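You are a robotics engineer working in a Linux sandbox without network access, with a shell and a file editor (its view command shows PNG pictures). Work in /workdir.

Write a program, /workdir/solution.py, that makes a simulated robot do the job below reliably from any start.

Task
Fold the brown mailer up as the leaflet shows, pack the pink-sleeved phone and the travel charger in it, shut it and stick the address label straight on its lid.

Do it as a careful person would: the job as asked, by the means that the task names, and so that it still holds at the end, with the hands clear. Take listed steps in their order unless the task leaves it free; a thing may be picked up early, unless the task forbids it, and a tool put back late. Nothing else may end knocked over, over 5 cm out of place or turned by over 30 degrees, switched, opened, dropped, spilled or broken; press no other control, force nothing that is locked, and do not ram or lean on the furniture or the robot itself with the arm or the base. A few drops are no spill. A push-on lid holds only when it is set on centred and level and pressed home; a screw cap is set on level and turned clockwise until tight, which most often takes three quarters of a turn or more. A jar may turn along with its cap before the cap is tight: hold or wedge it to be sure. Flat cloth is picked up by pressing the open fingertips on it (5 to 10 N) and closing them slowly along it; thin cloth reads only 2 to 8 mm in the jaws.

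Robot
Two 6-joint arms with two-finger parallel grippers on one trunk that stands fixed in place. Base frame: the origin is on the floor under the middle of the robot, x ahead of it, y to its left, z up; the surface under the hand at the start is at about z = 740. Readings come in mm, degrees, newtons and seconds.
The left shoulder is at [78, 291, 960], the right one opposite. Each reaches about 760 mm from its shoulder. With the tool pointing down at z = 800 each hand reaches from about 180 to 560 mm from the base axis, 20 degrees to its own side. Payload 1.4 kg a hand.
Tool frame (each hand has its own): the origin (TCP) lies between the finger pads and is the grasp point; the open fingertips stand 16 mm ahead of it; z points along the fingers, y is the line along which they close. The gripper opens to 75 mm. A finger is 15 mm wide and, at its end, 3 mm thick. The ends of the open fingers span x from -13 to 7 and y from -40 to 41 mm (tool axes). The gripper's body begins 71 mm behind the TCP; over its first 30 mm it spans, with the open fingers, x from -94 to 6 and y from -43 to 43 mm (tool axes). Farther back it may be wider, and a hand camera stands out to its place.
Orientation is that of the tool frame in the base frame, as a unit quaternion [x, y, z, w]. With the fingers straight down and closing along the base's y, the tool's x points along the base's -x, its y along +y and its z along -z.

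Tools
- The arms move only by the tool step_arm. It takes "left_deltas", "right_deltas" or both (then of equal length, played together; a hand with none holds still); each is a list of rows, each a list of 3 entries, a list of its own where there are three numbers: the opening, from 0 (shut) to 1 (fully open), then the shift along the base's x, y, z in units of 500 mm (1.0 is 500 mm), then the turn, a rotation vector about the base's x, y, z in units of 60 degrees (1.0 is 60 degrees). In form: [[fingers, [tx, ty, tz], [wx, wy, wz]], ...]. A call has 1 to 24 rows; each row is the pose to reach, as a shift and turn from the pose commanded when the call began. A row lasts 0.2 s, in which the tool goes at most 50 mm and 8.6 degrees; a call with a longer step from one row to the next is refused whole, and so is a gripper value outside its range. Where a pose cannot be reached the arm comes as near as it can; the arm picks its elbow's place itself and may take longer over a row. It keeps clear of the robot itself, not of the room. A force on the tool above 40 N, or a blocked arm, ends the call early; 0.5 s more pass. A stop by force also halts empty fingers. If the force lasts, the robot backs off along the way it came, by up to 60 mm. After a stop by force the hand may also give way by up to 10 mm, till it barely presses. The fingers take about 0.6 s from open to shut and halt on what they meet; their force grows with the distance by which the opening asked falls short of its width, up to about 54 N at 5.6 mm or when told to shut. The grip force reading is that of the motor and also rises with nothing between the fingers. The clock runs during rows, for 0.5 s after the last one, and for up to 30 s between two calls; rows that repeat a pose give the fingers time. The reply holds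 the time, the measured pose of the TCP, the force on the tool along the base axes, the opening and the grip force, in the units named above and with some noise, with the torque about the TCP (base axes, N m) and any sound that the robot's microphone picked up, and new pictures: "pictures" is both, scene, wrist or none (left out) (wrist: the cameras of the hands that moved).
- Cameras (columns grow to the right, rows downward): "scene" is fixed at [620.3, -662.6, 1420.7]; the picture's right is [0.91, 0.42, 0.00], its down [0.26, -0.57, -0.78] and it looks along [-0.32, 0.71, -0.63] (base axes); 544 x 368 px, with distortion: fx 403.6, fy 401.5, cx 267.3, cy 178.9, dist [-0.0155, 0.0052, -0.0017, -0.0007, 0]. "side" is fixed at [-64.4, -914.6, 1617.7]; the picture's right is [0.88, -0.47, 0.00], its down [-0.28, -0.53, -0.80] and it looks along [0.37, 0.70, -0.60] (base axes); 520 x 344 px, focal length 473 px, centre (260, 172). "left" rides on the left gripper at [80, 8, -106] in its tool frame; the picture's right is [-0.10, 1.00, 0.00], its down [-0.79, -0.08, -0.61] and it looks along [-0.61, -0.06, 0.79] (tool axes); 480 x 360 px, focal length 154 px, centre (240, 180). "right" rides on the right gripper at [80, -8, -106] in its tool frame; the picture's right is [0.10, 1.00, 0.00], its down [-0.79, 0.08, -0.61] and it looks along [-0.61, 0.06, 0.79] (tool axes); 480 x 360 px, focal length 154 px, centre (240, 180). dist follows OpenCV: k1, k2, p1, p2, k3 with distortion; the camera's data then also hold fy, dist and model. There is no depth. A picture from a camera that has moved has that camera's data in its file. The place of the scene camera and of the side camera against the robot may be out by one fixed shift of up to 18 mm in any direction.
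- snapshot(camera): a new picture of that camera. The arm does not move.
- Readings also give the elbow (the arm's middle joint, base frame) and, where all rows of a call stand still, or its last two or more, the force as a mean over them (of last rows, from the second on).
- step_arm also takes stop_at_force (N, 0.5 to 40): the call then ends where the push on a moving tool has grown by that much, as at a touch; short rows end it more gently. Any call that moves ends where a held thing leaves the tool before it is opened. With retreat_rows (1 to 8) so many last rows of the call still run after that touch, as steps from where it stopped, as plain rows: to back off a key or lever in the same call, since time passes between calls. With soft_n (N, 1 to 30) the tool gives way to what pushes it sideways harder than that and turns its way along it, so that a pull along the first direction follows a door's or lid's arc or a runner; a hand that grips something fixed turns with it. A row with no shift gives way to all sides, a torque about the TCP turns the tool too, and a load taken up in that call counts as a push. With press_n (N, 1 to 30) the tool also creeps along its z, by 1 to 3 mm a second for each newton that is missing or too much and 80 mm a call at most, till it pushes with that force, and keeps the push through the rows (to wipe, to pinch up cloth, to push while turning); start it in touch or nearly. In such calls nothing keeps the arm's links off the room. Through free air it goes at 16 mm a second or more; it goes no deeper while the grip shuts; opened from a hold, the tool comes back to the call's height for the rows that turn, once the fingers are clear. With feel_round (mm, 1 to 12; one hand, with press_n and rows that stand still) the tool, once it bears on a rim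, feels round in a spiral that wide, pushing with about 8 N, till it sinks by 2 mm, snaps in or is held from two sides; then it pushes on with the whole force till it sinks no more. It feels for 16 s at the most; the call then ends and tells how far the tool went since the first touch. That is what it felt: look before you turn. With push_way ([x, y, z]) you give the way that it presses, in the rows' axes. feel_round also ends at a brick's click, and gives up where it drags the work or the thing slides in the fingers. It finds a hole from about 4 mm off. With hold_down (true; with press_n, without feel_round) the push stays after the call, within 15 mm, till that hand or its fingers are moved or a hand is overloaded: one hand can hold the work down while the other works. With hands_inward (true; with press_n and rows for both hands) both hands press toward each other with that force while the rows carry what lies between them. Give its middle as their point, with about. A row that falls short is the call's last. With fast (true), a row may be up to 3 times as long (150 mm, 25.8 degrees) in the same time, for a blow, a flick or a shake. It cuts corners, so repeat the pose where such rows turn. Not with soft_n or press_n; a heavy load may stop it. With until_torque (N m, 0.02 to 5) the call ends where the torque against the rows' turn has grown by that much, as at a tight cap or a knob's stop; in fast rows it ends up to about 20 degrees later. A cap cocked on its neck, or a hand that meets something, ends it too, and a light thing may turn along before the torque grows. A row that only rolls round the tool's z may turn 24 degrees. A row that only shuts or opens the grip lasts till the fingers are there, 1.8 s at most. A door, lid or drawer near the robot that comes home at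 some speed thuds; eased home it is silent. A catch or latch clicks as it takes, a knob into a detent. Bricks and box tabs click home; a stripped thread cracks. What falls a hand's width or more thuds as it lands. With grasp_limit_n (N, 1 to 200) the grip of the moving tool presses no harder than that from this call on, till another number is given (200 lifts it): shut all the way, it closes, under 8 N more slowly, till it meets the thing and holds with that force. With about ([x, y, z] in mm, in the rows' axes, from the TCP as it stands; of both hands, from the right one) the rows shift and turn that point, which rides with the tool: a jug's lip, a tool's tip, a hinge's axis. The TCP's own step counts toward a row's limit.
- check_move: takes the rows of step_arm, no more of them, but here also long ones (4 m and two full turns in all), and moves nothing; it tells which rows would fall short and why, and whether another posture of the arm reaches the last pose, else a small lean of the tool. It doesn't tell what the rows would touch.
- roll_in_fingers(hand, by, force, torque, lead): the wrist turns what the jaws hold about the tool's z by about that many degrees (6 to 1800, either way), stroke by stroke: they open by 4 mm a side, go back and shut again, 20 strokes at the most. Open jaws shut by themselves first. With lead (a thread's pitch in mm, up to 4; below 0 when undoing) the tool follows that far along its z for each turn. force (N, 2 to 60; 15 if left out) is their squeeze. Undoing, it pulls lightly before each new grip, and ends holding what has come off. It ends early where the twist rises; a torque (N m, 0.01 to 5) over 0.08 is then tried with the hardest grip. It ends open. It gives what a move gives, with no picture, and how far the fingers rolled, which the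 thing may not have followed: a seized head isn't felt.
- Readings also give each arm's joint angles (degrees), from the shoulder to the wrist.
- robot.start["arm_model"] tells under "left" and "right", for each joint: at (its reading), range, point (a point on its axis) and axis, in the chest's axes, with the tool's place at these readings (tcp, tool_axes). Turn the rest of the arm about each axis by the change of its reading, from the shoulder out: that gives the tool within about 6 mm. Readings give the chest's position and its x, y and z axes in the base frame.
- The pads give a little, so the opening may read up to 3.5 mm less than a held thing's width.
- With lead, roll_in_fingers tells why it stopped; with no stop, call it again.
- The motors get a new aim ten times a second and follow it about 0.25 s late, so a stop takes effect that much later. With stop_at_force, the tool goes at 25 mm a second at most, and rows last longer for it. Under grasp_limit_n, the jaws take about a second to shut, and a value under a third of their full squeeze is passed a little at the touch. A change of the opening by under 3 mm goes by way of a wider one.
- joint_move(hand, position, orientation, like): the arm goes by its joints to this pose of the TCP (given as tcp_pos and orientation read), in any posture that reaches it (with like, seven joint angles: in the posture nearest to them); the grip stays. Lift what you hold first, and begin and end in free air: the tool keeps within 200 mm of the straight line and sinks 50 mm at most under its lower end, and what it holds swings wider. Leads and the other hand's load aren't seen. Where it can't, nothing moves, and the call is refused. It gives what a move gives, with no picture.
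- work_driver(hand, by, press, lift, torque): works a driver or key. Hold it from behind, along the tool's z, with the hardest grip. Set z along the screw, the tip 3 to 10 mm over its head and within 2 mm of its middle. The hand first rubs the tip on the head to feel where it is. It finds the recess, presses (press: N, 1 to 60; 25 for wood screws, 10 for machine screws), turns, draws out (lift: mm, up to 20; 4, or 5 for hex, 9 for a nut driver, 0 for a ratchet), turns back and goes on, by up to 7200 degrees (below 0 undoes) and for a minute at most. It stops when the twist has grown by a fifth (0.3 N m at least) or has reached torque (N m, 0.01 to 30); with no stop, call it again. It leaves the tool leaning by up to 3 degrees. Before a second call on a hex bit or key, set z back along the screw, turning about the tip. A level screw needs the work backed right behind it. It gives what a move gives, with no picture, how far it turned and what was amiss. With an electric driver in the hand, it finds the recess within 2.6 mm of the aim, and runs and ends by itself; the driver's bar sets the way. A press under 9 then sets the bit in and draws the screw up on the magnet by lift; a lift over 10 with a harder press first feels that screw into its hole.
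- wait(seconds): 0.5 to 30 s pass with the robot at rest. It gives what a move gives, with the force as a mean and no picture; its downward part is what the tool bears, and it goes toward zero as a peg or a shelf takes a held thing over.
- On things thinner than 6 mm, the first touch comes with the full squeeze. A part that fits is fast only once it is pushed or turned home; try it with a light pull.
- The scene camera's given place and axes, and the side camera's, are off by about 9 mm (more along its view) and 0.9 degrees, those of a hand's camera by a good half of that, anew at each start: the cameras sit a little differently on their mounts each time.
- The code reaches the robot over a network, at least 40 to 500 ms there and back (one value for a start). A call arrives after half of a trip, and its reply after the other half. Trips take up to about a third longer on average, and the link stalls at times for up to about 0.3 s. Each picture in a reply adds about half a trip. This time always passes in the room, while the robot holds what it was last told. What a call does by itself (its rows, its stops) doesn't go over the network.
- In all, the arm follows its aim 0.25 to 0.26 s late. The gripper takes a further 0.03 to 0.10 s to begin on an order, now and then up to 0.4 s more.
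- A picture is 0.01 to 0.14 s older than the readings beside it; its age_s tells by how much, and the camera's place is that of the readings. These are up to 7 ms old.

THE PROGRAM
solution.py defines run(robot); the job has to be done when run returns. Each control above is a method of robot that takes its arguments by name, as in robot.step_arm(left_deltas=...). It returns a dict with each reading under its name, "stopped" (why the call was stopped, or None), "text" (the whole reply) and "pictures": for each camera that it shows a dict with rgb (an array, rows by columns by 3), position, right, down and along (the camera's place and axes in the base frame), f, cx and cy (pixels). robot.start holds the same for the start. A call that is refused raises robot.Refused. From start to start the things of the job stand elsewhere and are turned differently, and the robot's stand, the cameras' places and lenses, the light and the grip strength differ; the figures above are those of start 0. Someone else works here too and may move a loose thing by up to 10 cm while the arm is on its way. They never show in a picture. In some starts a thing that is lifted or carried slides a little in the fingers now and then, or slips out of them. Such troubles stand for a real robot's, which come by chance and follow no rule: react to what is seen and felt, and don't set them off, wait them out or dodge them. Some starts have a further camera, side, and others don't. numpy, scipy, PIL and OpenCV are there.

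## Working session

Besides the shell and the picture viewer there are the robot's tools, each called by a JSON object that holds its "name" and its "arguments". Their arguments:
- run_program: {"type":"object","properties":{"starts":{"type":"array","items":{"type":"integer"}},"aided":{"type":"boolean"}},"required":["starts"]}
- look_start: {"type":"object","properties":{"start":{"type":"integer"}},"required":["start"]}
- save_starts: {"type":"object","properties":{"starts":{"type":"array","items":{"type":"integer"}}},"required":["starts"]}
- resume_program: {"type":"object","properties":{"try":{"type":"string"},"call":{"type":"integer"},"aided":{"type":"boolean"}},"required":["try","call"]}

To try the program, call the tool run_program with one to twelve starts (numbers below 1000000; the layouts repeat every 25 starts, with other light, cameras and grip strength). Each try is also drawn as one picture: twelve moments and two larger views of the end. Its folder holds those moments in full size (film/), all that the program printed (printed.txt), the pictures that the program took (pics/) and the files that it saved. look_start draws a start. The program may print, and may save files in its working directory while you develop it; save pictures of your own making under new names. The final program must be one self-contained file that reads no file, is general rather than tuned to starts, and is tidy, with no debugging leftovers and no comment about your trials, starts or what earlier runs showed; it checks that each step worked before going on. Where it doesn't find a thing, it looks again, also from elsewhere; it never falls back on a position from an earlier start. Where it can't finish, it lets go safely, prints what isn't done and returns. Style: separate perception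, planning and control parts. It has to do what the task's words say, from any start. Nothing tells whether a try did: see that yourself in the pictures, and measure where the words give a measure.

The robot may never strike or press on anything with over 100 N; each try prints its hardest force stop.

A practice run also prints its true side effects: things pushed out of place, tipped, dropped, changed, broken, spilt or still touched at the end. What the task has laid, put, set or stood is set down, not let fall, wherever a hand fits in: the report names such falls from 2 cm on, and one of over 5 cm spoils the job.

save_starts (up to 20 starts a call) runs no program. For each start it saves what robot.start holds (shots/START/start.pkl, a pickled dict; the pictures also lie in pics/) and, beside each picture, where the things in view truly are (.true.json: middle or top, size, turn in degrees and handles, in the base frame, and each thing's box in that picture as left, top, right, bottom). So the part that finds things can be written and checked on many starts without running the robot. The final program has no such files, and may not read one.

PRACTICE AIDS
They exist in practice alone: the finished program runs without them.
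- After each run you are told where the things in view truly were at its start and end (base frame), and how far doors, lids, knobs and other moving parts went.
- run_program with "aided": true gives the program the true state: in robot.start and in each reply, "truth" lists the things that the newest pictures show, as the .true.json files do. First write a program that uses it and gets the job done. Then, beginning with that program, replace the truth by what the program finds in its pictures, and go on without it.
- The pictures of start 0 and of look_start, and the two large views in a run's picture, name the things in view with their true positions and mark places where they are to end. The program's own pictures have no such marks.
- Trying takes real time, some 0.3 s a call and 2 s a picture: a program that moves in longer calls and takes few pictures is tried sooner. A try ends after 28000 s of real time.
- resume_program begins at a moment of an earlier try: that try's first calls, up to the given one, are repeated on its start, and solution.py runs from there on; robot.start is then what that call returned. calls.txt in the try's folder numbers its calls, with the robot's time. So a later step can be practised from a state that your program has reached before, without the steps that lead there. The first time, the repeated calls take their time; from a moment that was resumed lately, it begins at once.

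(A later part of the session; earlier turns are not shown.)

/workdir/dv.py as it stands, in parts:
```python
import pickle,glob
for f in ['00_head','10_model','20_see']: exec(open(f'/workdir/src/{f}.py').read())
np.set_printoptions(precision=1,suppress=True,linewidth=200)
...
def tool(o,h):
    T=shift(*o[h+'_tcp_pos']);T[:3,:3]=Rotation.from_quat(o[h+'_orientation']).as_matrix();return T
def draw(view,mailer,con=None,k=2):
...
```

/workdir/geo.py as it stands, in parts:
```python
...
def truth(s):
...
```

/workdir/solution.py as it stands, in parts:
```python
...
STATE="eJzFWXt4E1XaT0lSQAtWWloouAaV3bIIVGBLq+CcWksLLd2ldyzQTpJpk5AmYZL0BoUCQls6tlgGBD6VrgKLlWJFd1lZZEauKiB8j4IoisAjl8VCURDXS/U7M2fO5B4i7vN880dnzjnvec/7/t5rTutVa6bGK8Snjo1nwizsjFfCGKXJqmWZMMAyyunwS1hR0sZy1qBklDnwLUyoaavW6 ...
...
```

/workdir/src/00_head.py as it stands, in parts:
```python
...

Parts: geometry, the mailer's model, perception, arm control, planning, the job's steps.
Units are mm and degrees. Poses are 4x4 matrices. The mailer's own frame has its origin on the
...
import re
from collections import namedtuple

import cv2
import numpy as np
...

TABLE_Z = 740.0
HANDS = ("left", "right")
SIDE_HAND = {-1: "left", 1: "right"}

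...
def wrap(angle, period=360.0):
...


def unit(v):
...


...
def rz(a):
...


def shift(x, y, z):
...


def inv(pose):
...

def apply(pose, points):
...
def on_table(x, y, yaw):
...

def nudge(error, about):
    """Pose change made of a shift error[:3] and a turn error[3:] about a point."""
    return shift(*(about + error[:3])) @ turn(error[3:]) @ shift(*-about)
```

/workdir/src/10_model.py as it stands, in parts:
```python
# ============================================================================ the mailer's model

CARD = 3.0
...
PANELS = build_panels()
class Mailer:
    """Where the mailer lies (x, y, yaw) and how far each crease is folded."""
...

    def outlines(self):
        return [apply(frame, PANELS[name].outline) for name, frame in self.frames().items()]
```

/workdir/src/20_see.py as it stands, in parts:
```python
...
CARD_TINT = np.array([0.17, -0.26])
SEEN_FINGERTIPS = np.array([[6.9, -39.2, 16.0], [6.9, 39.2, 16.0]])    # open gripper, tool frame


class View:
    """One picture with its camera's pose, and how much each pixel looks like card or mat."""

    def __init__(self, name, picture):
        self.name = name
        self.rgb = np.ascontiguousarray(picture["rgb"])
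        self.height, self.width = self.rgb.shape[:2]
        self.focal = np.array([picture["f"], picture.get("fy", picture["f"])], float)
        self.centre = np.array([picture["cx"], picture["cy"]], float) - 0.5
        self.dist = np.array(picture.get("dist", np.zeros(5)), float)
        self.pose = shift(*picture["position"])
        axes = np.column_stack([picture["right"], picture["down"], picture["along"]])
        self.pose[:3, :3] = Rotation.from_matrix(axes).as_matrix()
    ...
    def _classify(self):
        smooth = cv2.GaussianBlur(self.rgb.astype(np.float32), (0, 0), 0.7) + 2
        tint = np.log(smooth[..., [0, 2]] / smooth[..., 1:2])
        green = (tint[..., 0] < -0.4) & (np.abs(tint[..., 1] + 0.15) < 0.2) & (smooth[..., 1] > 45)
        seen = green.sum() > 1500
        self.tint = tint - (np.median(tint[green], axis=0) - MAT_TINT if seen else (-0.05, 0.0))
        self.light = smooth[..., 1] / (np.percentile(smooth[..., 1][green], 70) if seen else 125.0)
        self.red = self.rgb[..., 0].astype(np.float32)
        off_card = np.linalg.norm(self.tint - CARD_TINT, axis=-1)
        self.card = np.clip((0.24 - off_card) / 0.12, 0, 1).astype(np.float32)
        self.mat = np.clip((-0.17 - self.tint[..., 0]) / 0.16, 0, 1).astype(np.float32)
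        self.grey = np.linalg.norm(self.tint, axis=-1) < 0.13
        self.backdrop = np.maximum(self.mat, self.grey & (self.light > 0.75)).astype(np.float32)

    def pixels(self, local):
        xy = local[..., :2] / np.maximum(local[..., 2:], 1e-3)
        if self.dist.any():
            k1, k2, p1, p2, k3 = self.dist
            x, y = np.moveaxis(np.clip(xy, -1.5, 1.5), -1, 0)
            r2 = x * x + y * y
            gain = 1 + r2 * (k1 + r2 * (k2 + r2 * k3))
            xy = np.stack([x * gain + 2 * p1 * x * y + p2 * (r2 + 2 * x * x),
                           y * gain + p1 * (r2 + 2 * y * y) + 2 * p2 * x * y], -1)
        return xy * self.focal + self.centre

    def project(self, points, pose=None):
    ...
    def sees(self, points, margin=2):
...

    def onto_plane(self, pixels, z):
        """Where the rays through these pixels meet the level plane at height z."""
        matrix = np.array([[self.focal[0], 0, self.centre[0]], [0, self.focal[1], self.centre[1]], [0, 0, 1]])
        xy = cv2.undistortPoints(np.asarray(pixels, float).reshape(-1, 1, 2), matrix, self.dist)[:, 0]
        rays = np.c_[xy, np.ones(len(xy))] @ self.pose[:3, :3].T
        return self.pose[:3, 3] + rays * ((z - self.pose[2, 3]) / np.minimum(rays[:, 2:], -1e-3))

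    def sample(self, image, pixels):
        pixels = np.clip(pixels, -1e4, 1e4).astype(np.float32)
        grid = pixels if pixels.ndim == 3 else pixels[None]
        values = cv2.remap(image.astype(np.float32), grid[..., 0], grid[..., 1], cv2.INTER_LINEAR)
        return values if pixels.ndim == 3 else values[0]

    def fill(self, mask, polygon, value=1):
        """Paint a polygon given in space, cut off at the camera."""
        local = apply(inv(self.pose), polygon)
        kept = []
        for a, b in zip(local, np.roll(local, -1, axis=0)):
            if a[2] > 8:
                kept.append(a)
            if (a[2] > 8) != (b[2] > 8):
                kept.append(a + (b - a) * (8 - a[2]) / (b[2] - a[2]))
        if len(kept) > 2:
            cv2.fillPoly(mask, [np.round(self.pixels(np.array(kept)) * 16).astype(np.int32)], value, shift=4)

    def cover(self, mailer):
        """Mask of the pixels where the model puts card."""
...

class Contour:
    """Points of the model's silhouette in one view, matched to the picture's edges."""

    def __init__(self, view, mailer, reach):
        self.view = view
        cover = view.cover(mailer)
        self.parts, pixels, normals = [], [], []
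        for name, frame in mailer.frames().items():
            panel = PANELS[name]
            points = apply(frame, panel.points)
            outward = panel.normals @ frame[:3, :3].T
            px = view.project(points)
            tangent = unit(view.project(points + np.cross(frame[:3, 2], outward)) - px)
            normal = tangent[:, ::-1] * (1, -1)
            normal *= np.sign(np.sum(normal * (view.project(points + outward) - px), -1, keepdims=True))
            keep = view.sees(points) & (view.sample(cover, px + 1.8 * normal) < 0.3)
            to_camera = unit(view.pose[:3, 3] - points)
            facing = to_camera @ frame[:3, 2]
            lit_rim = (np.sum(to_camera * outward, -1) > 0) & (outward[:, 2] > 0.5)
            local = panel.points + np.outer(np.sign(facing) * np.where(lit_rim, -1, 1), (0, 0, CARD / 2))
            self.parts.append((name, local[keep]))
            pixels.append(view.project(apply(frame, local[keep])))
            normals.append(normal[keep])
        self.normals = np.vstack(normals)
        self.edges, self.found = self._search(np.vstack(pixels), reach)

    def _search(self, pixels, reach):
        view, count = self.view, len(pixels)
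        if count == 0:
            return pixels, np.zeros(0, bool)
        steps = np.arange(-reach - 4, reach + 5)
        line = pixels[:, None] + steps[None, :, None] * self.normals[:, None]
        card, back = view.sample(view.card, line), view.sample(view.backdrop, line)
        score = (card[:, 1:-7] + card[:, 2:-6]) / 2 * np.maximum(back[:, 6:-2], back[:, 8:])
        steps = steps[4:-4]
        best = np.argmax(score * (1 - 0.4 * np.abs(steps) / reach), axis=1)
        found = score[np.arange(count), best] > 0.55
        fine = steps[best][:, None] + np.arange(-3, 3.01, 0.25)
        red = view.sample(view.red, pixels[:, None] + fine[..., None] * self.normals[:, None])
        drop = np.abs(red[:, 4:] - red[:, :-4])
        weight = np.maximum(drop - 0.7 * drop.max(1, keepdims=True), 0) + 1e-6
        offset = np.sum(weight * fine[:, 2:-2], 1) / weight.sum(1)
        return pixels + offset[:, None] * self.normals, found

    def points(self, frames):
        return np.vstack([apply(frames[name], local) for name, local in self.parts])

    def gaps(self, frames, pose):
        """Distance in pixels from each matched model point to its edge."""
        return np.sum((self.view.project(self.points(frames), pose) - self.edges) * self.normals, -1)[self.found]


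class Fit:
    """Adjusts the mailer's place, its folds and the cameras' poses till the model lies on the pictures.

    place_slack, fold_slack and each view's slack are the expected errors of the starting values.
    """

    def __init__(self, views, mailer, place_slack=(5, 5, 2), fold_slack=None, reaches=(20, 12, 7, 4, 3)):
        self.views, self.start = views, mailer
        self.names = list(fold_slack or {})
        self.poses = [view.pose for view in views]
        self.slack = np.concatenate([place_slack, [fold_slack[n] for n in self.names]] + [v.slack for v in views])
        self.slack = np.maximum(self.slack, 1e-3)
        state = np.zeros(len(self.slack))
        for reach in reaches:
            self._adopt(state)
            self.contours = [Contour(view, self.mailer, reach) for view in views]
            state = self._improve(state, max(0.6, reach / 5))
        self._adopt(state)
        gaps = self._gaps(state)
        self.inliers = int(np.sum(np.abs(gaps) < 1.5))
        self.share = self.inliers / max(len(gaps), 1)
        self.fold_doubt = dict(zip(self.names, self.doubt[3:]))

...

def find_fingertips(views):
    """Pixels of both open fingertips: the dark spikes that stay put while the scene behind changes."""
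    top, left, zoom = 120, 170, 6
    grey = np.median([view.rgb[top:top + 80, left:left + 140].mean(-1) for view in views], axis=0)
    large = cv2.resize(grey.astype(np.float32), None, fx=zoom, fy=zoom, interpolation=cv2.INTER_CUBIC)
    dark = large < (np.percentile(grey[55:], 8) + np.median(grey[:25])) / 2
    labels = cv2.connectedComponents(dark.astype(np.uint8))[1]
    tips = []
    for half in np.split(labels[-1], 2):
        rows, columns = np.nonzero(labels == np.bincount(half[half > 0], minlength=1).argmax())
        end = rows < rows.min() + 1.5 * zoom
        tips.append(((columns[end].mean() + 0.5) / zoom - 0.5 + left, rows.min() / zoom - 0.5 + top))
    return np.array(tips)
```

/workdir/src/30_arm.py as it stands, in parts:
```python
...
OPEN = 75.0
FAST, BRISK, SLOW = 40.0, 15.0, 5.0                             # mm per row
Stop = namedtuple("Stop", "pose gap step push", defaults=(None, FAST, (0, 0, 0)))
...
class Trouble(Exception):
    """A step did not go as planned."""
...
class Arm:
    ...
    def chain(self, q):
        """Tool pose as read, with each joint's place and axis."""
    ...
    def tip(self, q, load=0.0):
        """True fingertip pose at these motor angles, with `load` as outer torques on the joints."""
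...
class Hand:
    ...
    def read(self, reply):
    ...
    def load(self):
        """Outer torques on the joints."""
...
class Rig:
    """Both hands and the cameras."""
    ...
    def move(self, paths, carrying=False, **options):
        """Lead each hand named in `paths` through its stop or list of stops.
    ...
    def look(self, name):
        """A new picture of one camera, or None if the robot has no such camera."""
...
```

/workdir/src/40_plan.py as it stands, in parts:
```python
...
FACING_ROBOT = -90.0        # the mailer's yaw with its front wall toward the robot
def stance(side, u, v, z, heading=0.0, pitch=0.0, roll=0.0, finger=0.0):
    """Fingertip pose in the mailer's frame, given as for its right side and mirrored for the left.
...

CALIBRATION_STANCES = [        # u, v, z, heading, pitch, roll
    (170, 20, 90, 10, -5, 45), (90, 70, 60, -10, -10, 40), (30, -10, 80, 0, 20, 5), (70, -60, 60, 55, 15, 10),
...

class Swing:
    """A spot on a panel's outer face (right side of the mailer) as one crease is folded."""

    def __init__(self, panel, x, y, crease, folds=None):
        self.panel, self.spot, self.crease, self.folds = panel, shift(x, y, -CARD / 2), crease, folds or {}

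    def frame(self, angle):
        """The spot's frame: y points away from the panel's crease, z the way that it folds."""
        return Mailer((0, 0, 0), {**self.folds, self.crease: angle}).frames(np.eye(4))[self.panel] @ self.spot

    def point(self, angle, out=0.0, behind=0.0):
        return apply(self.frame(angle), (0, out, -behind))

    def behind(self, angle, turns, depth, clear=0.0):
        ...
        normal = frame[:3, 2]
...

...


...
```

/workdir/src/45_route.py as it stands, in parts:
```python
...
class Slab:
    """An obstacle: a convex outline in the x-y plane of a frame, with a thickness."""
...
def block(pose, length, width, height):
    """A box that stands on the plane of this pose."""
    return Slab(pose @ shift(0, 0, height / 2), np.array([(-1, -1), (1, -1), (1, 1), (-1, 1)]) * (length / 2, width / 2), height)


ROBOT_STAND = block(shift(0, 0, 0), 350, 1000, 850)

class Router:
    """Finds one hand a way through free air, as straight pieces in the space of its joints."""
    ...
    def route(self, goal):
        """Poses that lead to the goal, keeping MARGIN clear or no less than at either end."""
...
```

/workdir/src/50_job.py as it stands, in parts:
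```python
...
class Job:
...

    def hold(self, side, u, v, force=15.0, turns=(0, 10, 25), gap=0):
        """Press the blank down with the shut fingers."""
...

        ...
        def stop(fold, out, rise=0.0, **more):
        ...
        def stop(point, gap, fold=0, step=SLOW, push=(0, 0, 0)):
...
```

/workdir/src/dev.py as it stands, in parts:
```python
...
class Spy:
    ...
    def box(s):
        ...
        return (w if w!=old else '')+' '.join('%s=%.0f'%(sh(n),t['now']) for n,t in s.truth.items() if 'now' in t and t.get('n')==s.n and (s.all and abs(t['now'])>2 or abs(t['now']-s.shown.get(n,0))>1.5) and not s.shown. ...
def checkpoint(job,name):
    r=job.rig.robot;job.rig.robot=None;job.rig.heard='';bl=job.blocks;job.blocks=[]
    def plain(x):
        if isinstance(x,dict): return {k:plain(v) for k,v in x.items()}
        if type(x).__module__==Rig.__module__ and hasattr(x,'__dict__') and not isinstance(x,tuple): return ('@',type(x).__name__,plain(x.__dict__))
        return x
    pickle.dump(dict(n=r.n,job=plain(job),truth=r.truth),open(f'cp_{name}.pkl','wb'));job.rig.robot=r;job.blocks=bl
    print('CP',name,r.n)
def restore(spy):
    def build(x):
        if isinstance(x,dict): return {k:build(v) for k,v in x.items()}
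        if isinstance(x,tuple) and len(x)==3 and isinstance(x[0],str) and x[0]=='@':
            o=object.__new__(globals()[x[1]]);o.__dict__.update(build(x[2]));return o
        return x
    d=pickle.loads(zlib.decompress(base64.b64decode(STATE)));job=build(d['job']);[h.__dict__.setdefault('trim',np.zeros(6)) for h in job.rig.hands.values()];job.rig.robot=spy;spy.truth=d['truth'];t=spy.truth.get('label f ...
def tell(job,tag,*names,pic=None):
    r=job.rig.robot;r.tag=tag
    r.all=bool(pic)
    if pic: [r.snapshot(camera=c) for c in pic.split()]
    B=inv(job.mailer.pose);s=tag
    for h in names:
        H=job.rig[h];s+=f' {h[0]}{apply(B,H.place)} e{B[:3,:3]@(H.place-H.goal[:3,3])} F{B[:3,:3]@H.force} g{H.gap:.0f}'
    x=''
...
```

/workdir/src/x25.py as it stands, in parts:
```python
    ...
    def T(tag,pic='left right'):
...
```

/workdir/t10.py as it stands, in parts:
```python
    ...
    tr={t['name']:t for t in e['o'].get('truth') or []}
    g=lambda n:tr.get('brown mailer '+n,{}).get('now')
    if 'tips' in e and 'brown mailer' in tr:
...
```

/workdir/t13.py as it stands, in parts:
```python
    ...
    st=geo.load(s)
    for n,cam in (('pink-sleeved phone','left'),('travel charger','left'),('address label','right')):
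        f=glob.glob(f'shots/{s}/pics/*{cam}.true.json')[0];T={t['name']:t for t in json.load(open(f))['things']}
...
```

```bash
cd /workdir && cp -r src src_bak1 && python3 - <<'E'
s=open('src/10_model.py').read()
s=s.replace("# ============================================================================ the mailer's model","# ============================================================================ models of the things")
s=s.replace('''    def outlines(self):
        return [apply(frame, PANELS[name].outline) for name, frame in self.frames().items()]
''','''    def outlines(self, base=None):
        return [apply(frame, PANELS[name].outline) for name, frame in self.frames(base).items()]


FLAT_BLANK = Mailer((0, 0, 0)).outlines(np.eye(4))

Kind = namedtuple("Kind", "name size foot colour")
PHONE = Kind("phone", (132, 57, 17), 0, "pink")
CHARGER = Kind("charger", (56, 38, 19), 0, "white")
LABEL = Kind("label", (60, 80, 0), 75, "white")
FEEDER_SIZE, FEEDER_BEHIND = (120, 118, 75), 43.0       # its middle lies this far behind the label's


class Thing:
    """A box-shaped thing that lies level at (x, y, yaw), with its underside `kind.foot` above the table."""

    def __init__(self, kind, place):
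        self.kind, self.place, self.folds = kind, np.array(place, float), {}

    def copy(self):
        return Thing(self.kind, self.place)

    @property
    def pose(self):
        return on_table(*self.place) @ shift(0, 0, self.kind.foot)

    def frames(self):
        return {"body": self.pose}

    def outline(self, margin=0.0):
        return apply(self.pose, rectangle(self.kind.size[0] + 2 * margin, self.kind.size[1] + 2 * margin))
''')
open('src/10_model.py','w').write(s)
s=open('src/00_head.py').read()
s=s.replace('''def nudge(''','''def rectangle(length, width, x=0.0, y=0.0):
    return np.array([(-1, -1, 0), (1, -1, 0), (1, 1, 0), (-1, 1, 0)]) * (length / 2, width / 2, 0) + (x, y, 0)


def nudge(''').replace("the mailer's model,","models of the things,")
open('src/00_head.py','w').write(s)

s=open('src/20_see.py').read()
s=s.replace('''SEEN_FINGERTIPS =''','''PINK_TINT = np.array([0.36, 0.05])
SEEN_FINGERTIPS =''')
s=s.replace('''

class View:
    """One picture with its camera's pose, and how much each pixel looks like card or mat."""
''','''CELL = 4.0                              # the table is mapped on a grid of this pitch
GRID = np.stack(np.meshgrid(np.arange(100, 900, CELL), np.arange(-760, 760, CELL), indexing="ij"), -1)


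def ramp(values, zero, one):
    return np.clip((values - zero) / (one - zero), 0, 1).astype(np.float32)


class View:
    """One picture with its camera's pose, and how much each pixel looks like each material."""
''')
a=s.index("        off_card =");b=s.index("    def pixels")
s=s[:a]+'''        self.card = ramp(np.linalg.norm(self.tint - CARD_TINT, axis=-1), 0.24, 0.12)
        self.pink = ramp(np.linalg.norm((self.tint - PINK_TINT) * (0.8, 1.2), axis=-1), 0.22, 0.11)
        self.mat = ramp(self.tint[..., 0], -0.17, -0.33) * ramp(self.tint[..., 1], 0.1, 0.0)
        grey = ramp(np.linalg.norm(self.tint, axis=-1), 0.2, 0.1)
        self.white = grey * ramp(self.light, 0.6, 0.9)
        self.dark = ramp(self.light, 0.95, 0.75) * ramp(self.tint[..., 1], -0.06, 0.02) * ramp(self.tint[..., 0], 0.2, 0.1)
        self.backdrop = np.maximum(self.mat, self.white)

'''+s[b:]
a=s.index("    def onto_plane");b=s.index("    def sample")
s=s[:a]+s[b:]
s=s.replace('''    def fill(self, mask''','''    def from_above(self, image, height=0.0):
        """The image laid on the table's grid, as if all that it shows were at this height."""
        points = np.dstack([GRID, np.full(GRID.shape[:2], TABLE_Z + height)])
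        return self.sample(image, self.project(points)) * self.sees(points)

    def fill(self, mask''')
a=s.index("class Contour:");b=s.index("class Fit:")
s=s[:a]+'''class Contour:
    """Points of a model's silhouette in one view, matched to the picture's edges."""

    def __init__(self, view, model, reach):
        self.view, self.parts, pixels, normals = view, [], [], []
        frames = model.frames()
        for name, local, outward, along in self.rim(model):
            points = apply(frames[name], local)
            px = view.project(points)
            normal = unit(view.project(points + along) - px)[:, ::-1] * (1, -1)
            normal *= np.sign(np.sum(normal * (view.project(points + outward) - px), -1, keepdims=True))
            keep = view.sees(points) & self.exposed(px, normal)
            self.parts.append((name, local[keep]))
            pixels.append(px[keep])
            normals.append(normal[keep])
        self.normals = np.vstack(normals)
        self.edges, self.found = self._search(np.vstack(pixels), reach)

    def exposed(self, pixels, normals):
        return True

    def _search(self, pixels, reach):
        view, count = self.view, len(pixels)
        if count == 0:
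            return pixels, np.zeros(0, bool)
        steps = np.arange(-reach - 4, reach + 5)
        line = pixels[:, None] + steps[None, :, None] * self.normals[:, None]
        inside, outside = view.sample(self.inside, line), view.sample(self.outside, line)
        score = (inside[:, 1:-7] + inside[:, 2:-6]) / 2 * np.maximum(outside[:, 6:-2], outside[:, 8:])
        steps = steps[4:-4]
        best = np.argmax(score * (1 - 0.4 * np.abs(steps) / reach), axis=1)
        found = score[np.arange(count), best] > 0.55
        fine = steps[best][:, None] + np.arange(-3, 3.01, 0.25)
        red = view.sample(view.red, pixels[:, None] + fine[..., None] * self.normals[:, None])
        drop = np.abs(red[:, 4:] - red[:, :-4])
        weight = np.maximum(drop - 0.7 * drop.max(1, keepdims=True), 0) + 1e-6
        offset = np.sum(weight * fine[:, 2:-2], 1) / weight.sum(1)
        return pixels + offset[:, None] * self.normals, found

    def points(self, frames):
        return np.vstack([apply(frames[name], local) for name, local in self.parts])

    def gaps(self, frames, pose):
        """Distance in pixels from each matched model point to its edge."""
        return np.sum((self.view.project(self.points(frames), pose) - self.edges) * self.normals, -1)[self.found]


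class MailerContour(Contour):
    def rim(self, mailer):
        view = self.view
        self.inside, self.outside, self.cover = view.card, view.backdrop, view.cover(mailer)
        for name, frame in mailer.frames().items():
            panel = PANELS[name]
            outward = panel.normals @ frame[:3, :3].T
            to_camera = unit(view.pose[:3, 3] - apply(frame, panel.points))
            lit_rim = (np.sum(to_camera * outward, -1) > 0) & (outward[:, 2] > 0.5)
            face = np.sign(to_camera @ frame[:3, 2]) * np.where(lit_rim, -1, 1)
            yield name, panel.points + np.outer(face, (0, 0, CARD / 2)), outward, np.cross(frame[:3, 2], outward)

    def exposed(self, pixels, normals):
        return self.view.sample(self.cover, pixels + 2.2 * normals) < 0.3


class ThingContour(Contour):
    def rim(self, thing):
        view, pose = self.view, thing.pose
        self.inside = getattr(view, thing.kind.colour)
        self.outside = np.maximum(view.mat, view.dark if thing.kind is LABEL else view.card)
        corners = rectangle(*thing.kind.size[:2])
        camera = apply(inv(pose), view.pose[:3, 3])
        for a, b in zip(corners, np.roll(corners, -1, axis=0)):
            along = unit(b - a)
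            outward = np.cross(along, (0, 0, 1))
            height = 0 if (camera - a) @ outward > 0 else thing.kind.size[2]
            points = np.linspace(a + 6 * along, b - 6 * along, 20) + (0, 0, height)
            yield "body", points, pose[:3, :3] @ outward, pose[:3, :3] @ along


'''+s[b:]
s=s.replace('''    """Adjusts the mailer's place, its folds and the cameras' poses till the model lies on the pictures.
''','''    """Adjusts a model's place, its folds and the cameras' poses till the model lies on the pictures.
''')
a=s.index("class Fit:");b=s.index("def find_fingertips")
f=s[a:b].replace('mailer','model').replace("            self.contours = [Contour(view","            self.contours = [contour(view").replace("        state = np.zeros(len(self.slack))\n","        state = np.zeros(len(self.slack))\n        contour = MailerContour if isinstance(model, Mailer) else ThingContour\n").rstrip()+'\n\n\n'
s=s[:a]+f+'''def cells(points):
    """Row and column of points on the table's grid."""
    return np.clip(np.round((np.asarray(points)[..., :2] - GRID[0, 0]) / CELL).astype(int), 0, np.array(GRID.shape[:2]) - 1)


def paint(polygons, mask=None, origin=GRID[0, 0]):
    mask = np.zeros(GRID.shape[:2], np.float32) if mask is None else mask
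    for polygon in polygons:
        cv2.fillPoly(mask, [np.round((polygon[:, 1::-1] - origin[::-1]) / CELL * 16).astype(np.int32)], 1, shift=4)
    return mask


def stencil(polygons, yaw, ring=0):
    """Weights that average over these polygons, turned by yaw, less the average over a ring of cells round them."""
    half = int(np.linalg.norm(np.vstack(polygons), axis=1).max() / CELL) + ring + 2
    mask = paint([apply(rz(yaw), p) for p in polygons], np.zeros((2 * half + 1,) * 2, np.float32), np.full(2, -half * CELL))
    if not ring:
        return mask / mask.sum()
    around = cv2.dilate(mask, cv2.getStructuringElement(cv2.MORPH_ELLIPSE, (2 * ring + 1,) * 2)) - mask
    return mask / mask.sum() - around / around.sum()


def match(layers, yaws, allowed=True):
    """The place (x, y, yaw) at which the layers' stencils cover most of their images, and that score.

    A layer is (image on the table's grid, polygons, width of the ring round them).
    """
    best = (None, -np.inf)
    for yaw in yaws:
        score = sum(cv2.filter2D(image, -1, stencil(polygons, yaw, ring), borderType=cv2.BORDER_CONSTANT)
                    for image, polygons, ring in layers) * allowed
        cell = np.unravel_index(score.argmax(), score.shape)
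        if score[cell] > best[1]:
            best = (np.array([*GRID[cell], yaw]), float(score[cell]))
    return best


def find_blank(view, yaws=range(-180, 180, 6)):
    """Fit of the flat blank wherever it lies in this view, or None."""
    place, score = match([(view.from_above(view.card - view.mat), FLAT_BLANK, 5)], yaws)
    fit = Fit([view], Mailer(place), (25, 25, 8), reaches=(12, 7, 4, 3, 3))
    return fit if fit.inliers > 80 and fit.share > 0.7 else None


def find_thing(view, kind):
    """Fit of the phone, the charger or the label on its feeder wherever it lies in this view, or None."""
    height = kind.foot + 0.7 * kind.size[2]
    body = [rectangle(*kind.size[:2])]
    if kind is LABEL:
        feeder = [rectangle(20, 100, side * 48, FEEDER_BEHIND) for side in (-1, 1)] + [rectangle(110, 50, 0, 72)]
        layers = [(view.from_above(view.white, height), body, 3), (view.from_above(view.dark, height), feeder, 0)]
    else:
        layers = [(view.from_above(getattr(view, kind.colour) - view.mat, height), body, 4)]
    place, score = match(layers, range(-180, 180 if kind is LABEL else 0, 10), GRID[..., 0] < 720)
    fit = Fit([view], Thing(kind, place), (12, 12, 8), reaches=(8, 5, 3, 3))
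    fit.score = score #dev
    return fit if score > 1.15 and fit.inliers > 44 and fit.share > 0.75 else None


'''+s[b:]
open('src/20_see.py','w').write(s)
E
cat > t15.py <<'E'
exec(open('dv.py').read().replace("exec(open(f'/workdir/src/{f}.py').read())","exec(open(f'/workdir/src/{f}.py').read().replace('return fit if','return fit if 1 or'))"));import geo,time
t0=time.time()
for s in range(25):
    st=geo.load(s);T=geo.truth(s);out='%2d'%s
    def V(c):
        v=View(c,st['pictures'][c])
        if c in HANDS: v.slack=np.array([10.]*3+[3.]*3);v.pivot=np.array(st[c+'_tcp_pos'])
        return v
    def rep(f,n,per):
        t=T[n];d=f.model.place-(*t['centre'][:2],t['yaw']);return '%3.0f %3.0f n%3d %.2f %s|'%(np.hypot(*d[:2]),wrap(d[2],per),f.inliers,f.share,'%.2f'%f.score if hasattr(f,'score') else '')
    for c in ('scene','left','right'): out+=rep(find_blank(V(c)),'brown mailer',360)
    out+=' P'+rep(find_thing(V('left'),PHONE),'pink-sleeved phone',180)+' C'+rep(find_thing(V('left'),CHARGER),'travel charger',180)+' L'+rep(find_thing(V('right'),LABEL),'address label',360)
    print(out)
print(time.time()-t0)
E
python3 t15.py
```

```text
 0 17   0 n269 1.00 |  1  -1 n257 0.98 | 22  -3 n241 1.00 | P  1  -1 n 80 1.00 1.58| C  8  -0 n 80 1.00 1.66| L 31  -2 n 78 1.00 1.57|
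 1 31  -0 n249 1.00 |  5   1 n198 0.99 |  3   1 n231 1.00 | P 14  -0 n 34 0.92 0.85| C 16   3 n 40 0.50 1.62| L  1   0 n 76 1.00 1.56|
 2 10  -0 n282 0.99 |  5  -1 n247 1.00 |  6  -1 n244 0.98 | P 26  -1 n 80 1.00 1.49| C 23  -2 n 77 0.96 1.45| L 12  -2 n 77 1.00 1.53|
 3 12   0 n286 1.00 | 11   4 n241 0.99 | 14   1 n177 1.00 | P 16   5 n 80 1.00 1.21| C 12   4 n 59 0.74 1.72| L 10  -0 n 68 1.00 1.60|
 4 12   0 n243 1.00 |  6   1 n223 1.00 | 25  -5 n204 0.98 | P 15   4 n 61 0.81 1.40| C 20 -42 n 24 0.67 1.02| L 42  -6 n 76 1.00 1.52|
 5 17  -1 n284 1.00 | 13  -2 n217 0.98 | 12   1 n172 0.99 | P 32  -3 n 79 1.00 1.44| C 44  -7 n 39 0.97 1.19| L 24   2 n 78 0.99 1.42|
 6  4  -0 n276 1.00 | 17  -2 n214 1.00 |  6  -0 n250 0.98 | P 19  -1 n 36 0.97 0.87| C 15  -7 n 26 0.96 1.09| L  4  -0 n 77 0.99 1.62|
 7 15   1 n248 1.00 | 11   2 n217 0.96 | 13  -1 n219 0.96 | P 21   1 n 80 1.00 1.38| C 19   3 n 80 1.00 1.85| L 13  -1 n 57 1.00 1.41|
 8  6   0 n195 0.99 | 44 123 n 51 0.59 |  7   1 n171 0.98 | P 25  -0 n 76 0.95 1.39| C 19   4 n 80 1.00 1.47| L 10   1 n 77 0.99 1.64|
 9 16   1 n249 1.00 |  9   0 n192 0.99 |  6   2 n207 1.00 | P 19  -1 n 37 0.90 0.93| C 12  -0 n 57 0.77 1.69| L 20   1 n 76 1.00 1.44|
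10 18  -0 n288 0.99 |  2   1 n234 1.00 | 25  -6 n228 0.99 | P 21   3 n 59 0.74 1.19| C309 -57 n 20 1.00 0.99| L 39  -5 n 57 1.00 1.47|
11 17   0 n212 1.00 |  6  -0 n246 1.00 | 54   6 n172 1.00 | P 13  -1 n 79 0.99 1.38| C 12  -1 n 60 0.75 1.75| L 33   6 n 63 1.00 1.37|
12 16   0 n233 0.99 |  8   2 n240 0.94 |  6   2 n221 0.96 | P 26   4 n 63 0.79 1.64| C 22   9 n 77 0.96 1.50| L 13   1 n 76 0.99 1.51|
13 30   1 n290 1.00 |  8  -2 n249 1.00 | 25  -2 n204 1.00 | P 10  -2 n 80 1.00 1.57| C 10  -6 n 78 0.97 1.55| L 17  -2 n 60 0.98 1.12|
14  3  -0 n246 0.98 | 13  -3 n242 0.99 |  8  -5 n245 1.00 | P 16  -4 n 75 0.94 1.49| C 13  -1 n 57 0.84 1.42| L 27  -5 n 77 1.00 1.49|
15 22   0 n282 1.00 | 13  -1 n243 1.00 | 11   2 n228 1.00 | P 16  -1 n 80 1.00 1.46| C 23  -0 n 67 0.84 1.68| L  7   2 n 75 1.00 1.54|
16 11   1 n252 1.00 |  7   1 n235 1.00 |  8   0 n247 0.99 | P  7   3 n 55 0.81 1.33| C240 -43 n 40 0.83 0.93| L 10   1 n 75 0.99 1.58|
17 18  -1 n267 0.99 |  8  -0 n248 1.00 | 11   4 n183 1.00 | P 35  -2 n 68 0.85 1.55| C 47  -1 n 34 0.64 1.54| L 24   4 n 76 1.00 1.62|
18 13  -0 n277 1.00 | 11  -3 n235 1.00 |  9   2 n230 0.99 | P 19  -2 n 56 0.75 1.30| C 24 -83 n 32 1.00 1.31| L  8   2 n 76 0.99 1.47|
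19 12  -1 n286 1.00 |  7   2 n243 1.00 | 16   3 n215 0.98 | P  8   2 n 59 0.74 1.57| C 19   2 n 75 1.00 1.64| L  2   3 n 75 0.99 1.42|
20 10   0 n245 0.99 |  4  -0 n209 0.96 |  8   3 n209 1.00 | P634 -67 n  5 1.00 0.49| C262 -17 n 20 1.00 0.81| L 17   2 n 78 0.99 1.42|
21  8   0 n290 0.99 |  6   1 n236 1.00 | 10   1 n232 0.98 | P  4   1 n 80 1.00 1.55| C  6  -2 n 71 0.89 1.65| L 21  -1 n 76 1.00 1.55|
22 16  -0 n271 1.00 | 16   2 n247 0.99 | 10  -6 n217 0.99 | P 12   2 n 75 0.94 1.47| C 12   1 n 73 0.91 1.61| L 32  -6 n 75 0.97 1.54|
23 21   1 n289 0.99 |  6  -0 n251 1.00 |  6  -0 n258 1.00 | P 15   1 n 78 0.97 1.23| C 16  -1 n 80 1.00 1.85| L 11  -1 n 76 0.99 1.50|
24 21  -1 n284 1.00 |  6  -3 n235 0.98 | 12  -3 n231 0.97 | P 14  -4 n 58 0.73 1.39| C583 -77 n 20 1.00 0.80| L  8  -3 n 75 1.00 1.54|
133.9787929058075
```

```bash
cd /workdir && python3 - <<'E'
s=open('src/20_see.py').read()
s=s.replace('''def find_thing(view, kind):''','''def align(view, blank):
    """Correct a view's pose by the flat blank in it; returns the covariance of that pose, or None."""
    if view.name in HANDS:
        view.slack = np.array([10.0] * 3 + [4.0] * 3)
    found = find_blank(view, blank.place[2] + np.arange(-12, 13, 6))
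    if found is None:
        return None
    view.pose = blank.pose @ inv(found.model.pose) @ view.pose
    return Fit([view], blank, (0, 0, 0), reaches=(4, 3, 3)).covariance[3:, 3:]


def find_thing(view, kind):''')
s+='''

class Table:
    """Where the table is clear: its near edge, and each cell's distance from all that must stay put."""

    def __init__(self, views, blank, goods):
        mat = np.max([view.from_above(view.mat) * (np.linalg.norm(GRID - view.pose[:2, 3], axis=-1) < 1.8 * (view.pose[2, 3] - TABLE_Z))
                      for view in views], axis=0) > 0.6
        ahead = mat[:, np.abs(GRID[0, :, 1]) < 280]
        self.edge = float(np.percentile(GRID[ahead.argmax(0), 0, 0], 35))
        loose = cv2.dilate(paint(blank.outlines() + [thing.outline() for thing in goods]), np.ones((9, 9))) > 0
        clear = (mat | loose | (GRID[..., 0] < self.edge + 16)) & (GRID[..., 0] > STAND_FRONT)
        clear = cv2.medianBlur(clear.astype(np.uint8), 5)
        self.room = cv2.distanceTransform(clear, cv2.DIST_L2, 5) * CELL

    def room_at(self, points):
        return self.room[tuple(np.moveaxis(cells(points), -1, 0))]
'''
open('src/20_see.py','w').write(s)
s=open('src/00_head.py').read()
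s=s.replace('TABLE_Z = 740.0\n','TABLE_Z = 740.0\nSTAND_FRONT = 175.0         # the robot\'s own stand reaches this far ahead\n')
open('src/00_head.py','w').write(s)
s=open('src/45_route.py').read()
s=s.replace('''np.array([(-1, -1), (1, -1), (1, 1), (-1, 1)]) * (length / 2, width / 2), height)''','rectangle(length, width), height)').replace('350, 1000, 850','2 * STAND_FRONT, 1000, 850')
open('src/45_route.py','w').write(s)

s=open('src/50_job.py').read()
a=s.index('    def hold(')
open('src/55_moves.py','w').write('''

# ============================================================================ the moves

class Moves(Bench):
    """The single moves by which the hands work on the things."""

'''+s[a:])
E
rm src/50_job.py
cat > src/50_bench.py <<'E'


# ============================================================================ the bench

class Bench:
    """What is known about the things, how to find them, and how to get a hand about among them."""

    def __init__(self, robot):
        self.rig = Rig(robot)
        self.mailer, self.table = None, None
        self.things = {}
        self.feeder = None

    def at(self, side, *where, gap=None, step=FAST, push=(0, 0, 0), **turns):
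        """A stop for the hand on this side, given in the mailer's frame (see stance)."""
        pose = self.mailer.pose
        force = pose[:3, :3] @ (side * push[0], push[1], push[2])
        return Stop(pose @ stance(side, *where, **turns), gap, step, force)

    def router(self, side, gap=None):
        hand, other = self.rig[SIDE_HAND[side]], self.rig[SIDE_HAND[-side]]
        slabs = [Slab(frame, PANELS[name].outline, CARD) for name, frame in self.mailer.frames().items()] if self.mailer else []
        if self.feeder is not None:
            slabs.append(block(self.feeder @ shift(0, -12, 0), FEEDER_SIZE[0], FEEDER_SIZE[1] + 24, FEEDER_SIZE[2]))
        return Router(hand, other, slabs, max(hand.gap, gap or 0), rz(FACING_ROBOT)[:3, :3] * (side, 1, 1))

    def travel(self, side, stop, *then, **options):
        """Bring a hand to a stop through free air, round whatever is in the way, and on through further stops."""
        router = self.router(side, stop.gap)
        way = [stop._replace(pose=pose) for pose in router.route(stop.pose)]
        if router.lack > 3: print('   tight route', side, round(router.lack)) #dev
        self.rig.move({SIDE_HAND[side]: way + list(then)}, **options)

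    def park(self, *sides):
        for side in sides:
            self.travel(side, self.at(side, 210, -40, 150, 10, 5, 10))

    def lookouts(self, side):
        """Views of one hand's half of the table from one place after another."""
        for x, out, pitch in LOOKOUTS:
            self.travel(side, Stop(on_table(x, 0, FACING_ROBOT) @ stance(side, out, 0, 240, 0, pitch), OPEN))
            yield self.rig.look(SIDE_HAND[side])

    def search(self, kind, views=()):
        """Find the phone, the charger or the label in these views, or else from the lookouts."""
        side = 1 if kind is LABEL else -1
        for view in chain(views, self.lookouts(side), self.lookouts(-side)):
            fit = find_thing(view, kind)
            if fit:
                self.things[kind] = fit.model
                print('   found', kind.name, fit.model.place, fit.inliers, round(fit.score, 2)) #dev
                return fit.model
        raise Trouble(f"the {kind.name} is nowhere to be seen")

    def note_feeder(self, label):
        self.feeder = on_table(*label.place) @ shift(0, FEEDER_BEHIND, 0)

    def survey(self):
        """Find the things, learn each arm's errors from its views of the flat blank, and map the table."""
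        x, out, pitch = LOOKOUTS[0]
        self.rig.move({name: Stop(on_table(x, 0, FACING_ROBOT) @ stance(side, out, 0, 240, 0, pitch), OPEN)
                       for side, name in SIDE_HAND.items()})
        for _ in range(3):
            scene = self.rig.look("scene")
            self.mailer = self.search_blank([scene])
            views = self.calibrate(1) + self.calibrate(-1)
            high = [next(self.lookouts(side)) for side in SIDE_HAND]
            fits = [Fit([view], self.mailer, (10, 10, 3)) for view in high]
            print('   check', [(f.model.place - self.mailer.place, f.inliers) for f in fits]) #dev
            if all(fit.inliers > 80 and np.abs(fit.model.place - self.mailer.place).max() < 5 for fit in fits):
                break
        else:
            raise Trouble("the arms' views of the blank do not agree")
        self.note_feeder(self.search(LABEL, high[1:]))
        goods = [self.search(kind, high[:1]) for kind in (PHONE, CHARGER)]
        self.table = Table(views + high + [scene] * (align(scene, self.mailer) is not None), self.mailer, goods)

    def search_blank(self, views=()):
        for view in chain(views, self.lookouts(-1), self.lookouts(1)):
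            fit = find_blank(view)
            if fit:
                return fit.model
        raise Trouble("the flat mailer is nowhere to be seen")

    def calibrate(self, side):
        """Learn one arm's errors from its views of the flat blank; returns those views."""
        hand, sightings = self.rig[SIDE_HAND[side]], []

        def sight(view):
            covariance = align(view, self.mailer)
            if covariance is not None:
                sightings.append((view.q, view.read, view, covariance))
            return view

        overview = sight(next(self.lookouts(side)))
        if self.feeder is None:
            self.note_feeder(self.search(LABEL, [overview]))
        middle = on_table(400, np.clip(work_line(self.feeder), -40, 50), FACING_ROBOT)
        for where in CALIBRATION_STANCES:
            self.travel(side, Stop(middle @ stance(side, *where), OPEN))
            sight(self.rig.look(hand.name))
        views = [view for _, _, view, _ in sightings]
        if len(views) >= 5:
            misses = hand.arm.calibrate(sightings, find_fingertips(views))
            hand.goal = hand.arm.tip(hand.plan)
            print('   misses', misses, hand.arm.errors) #dev
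        next(self.lookouts(side))
        return views
E
python3 - <<'E'
s=open('/workdir/src/40_plan.py').read()
s=s.replace('''CALIBRATION_STANCES =''','''LOOKOUTS = [(340, 210, 14), (420, 320, 14), (300, 340, 0), (470, 170, 20)]      # x, distance to the side, pitch
CALIBRATION_STANCES =''')
s=s.replace('''class Swing:''','''def work_line(feeder):
    """The y at which the mailer is folded: in the middle, but with room for a hand between it and the feeder."""
    return max(-10.0, apply(feeder, rectangle(*FEEDER_SIZE[:2]))[:, 1].max() + 300)


class Swing:''')
open('/workdir/src/40_plan.py','w').write(s)
s=open('/workdir/src/00_head.py').read()
s=s.replace('from collections import namedtuple\n','from collections import namedtuple\nfrom itertools import chain\n');open('/workdir/src/00_head.py','w').write(s)
s=open('/workdir/src/dev.py').read()
a=s.index('def checkpoint');b=s.index('def tell')
s=s[:a]+'''def checkpoint(job,name):
    r=job.rig.robot;job.rig.robot=None;job.rig.heard=''
    def plain(x):
        if isinstance(x,Kind): return ('@K',x.name)
        if isinstance(x,dict): return {plain(k):plain(v) for k,v in x.items()}
        if isinstance(x,Table): return ('@','Table',dict(x.__dict__,room=np.minimum(x.room,255).astype(np.uint8)))
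        if type(x).__module__==Rig.__module__ and hasattr(x,'__dict__') and not isinstance(x,tuple): return ('@',type(x).__name__,plain(x.__dict__))
        return x
    pickle.dump(dict(n=r.n,job=plain(job),truth=r.truth),open(f'cp_{name}.pkl','wb'));job.rig.robot=r
    print('CP',name,r.n)
def restore(spy,state=None):
    def build(x):
        if isinstance(x,dict): return {build(k):build(v) for k,v in x.items()}
        if isinstance(x,tuple) and len(x)==2 and isinstance(x[0],str) and x[0]=='@K': return globals()[x[1].upper()]
        if isinstance(x,tuple) and len(x)==3 and isinstance(x[0],str) and x[0]=='@':
            o=object.__new__(globals()[x[1]]);o.__dict__.update(build(x[2]));return o
        return x
    d=pickle.loads(state or zlib.decompress(base64.b64decode(STATE)));job=build(d['job']);job.rig.robot=spy;spy.truth=d['truth']
    if getattr(job,'table',None): job.table.room=job.table.room.astype(np.float32)
    if not hasattr(job,'feeder'): t=spy.truth['label feeder'];job.feeder=on_table(*t['centre'][:2],t['yaw']);job.things={};job.table=None
    return job
'''+s[b:]
open('/workdir/src/dev.py','w').write(s)
E
cat > src/60_job.py <<'E'


# ============================================================================ the job

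class Job(Moves):
    pass
E
cat > src/x26.py <<'E'
def experiment(job,r):
    job.survey();print('box',job.mailer.place,r.box(),'edge',job.table.edge,'line',work_line(job.feeder));checkpoint(job,'cal')
E
python3 mk.py x26
```

```text
(no output)
```

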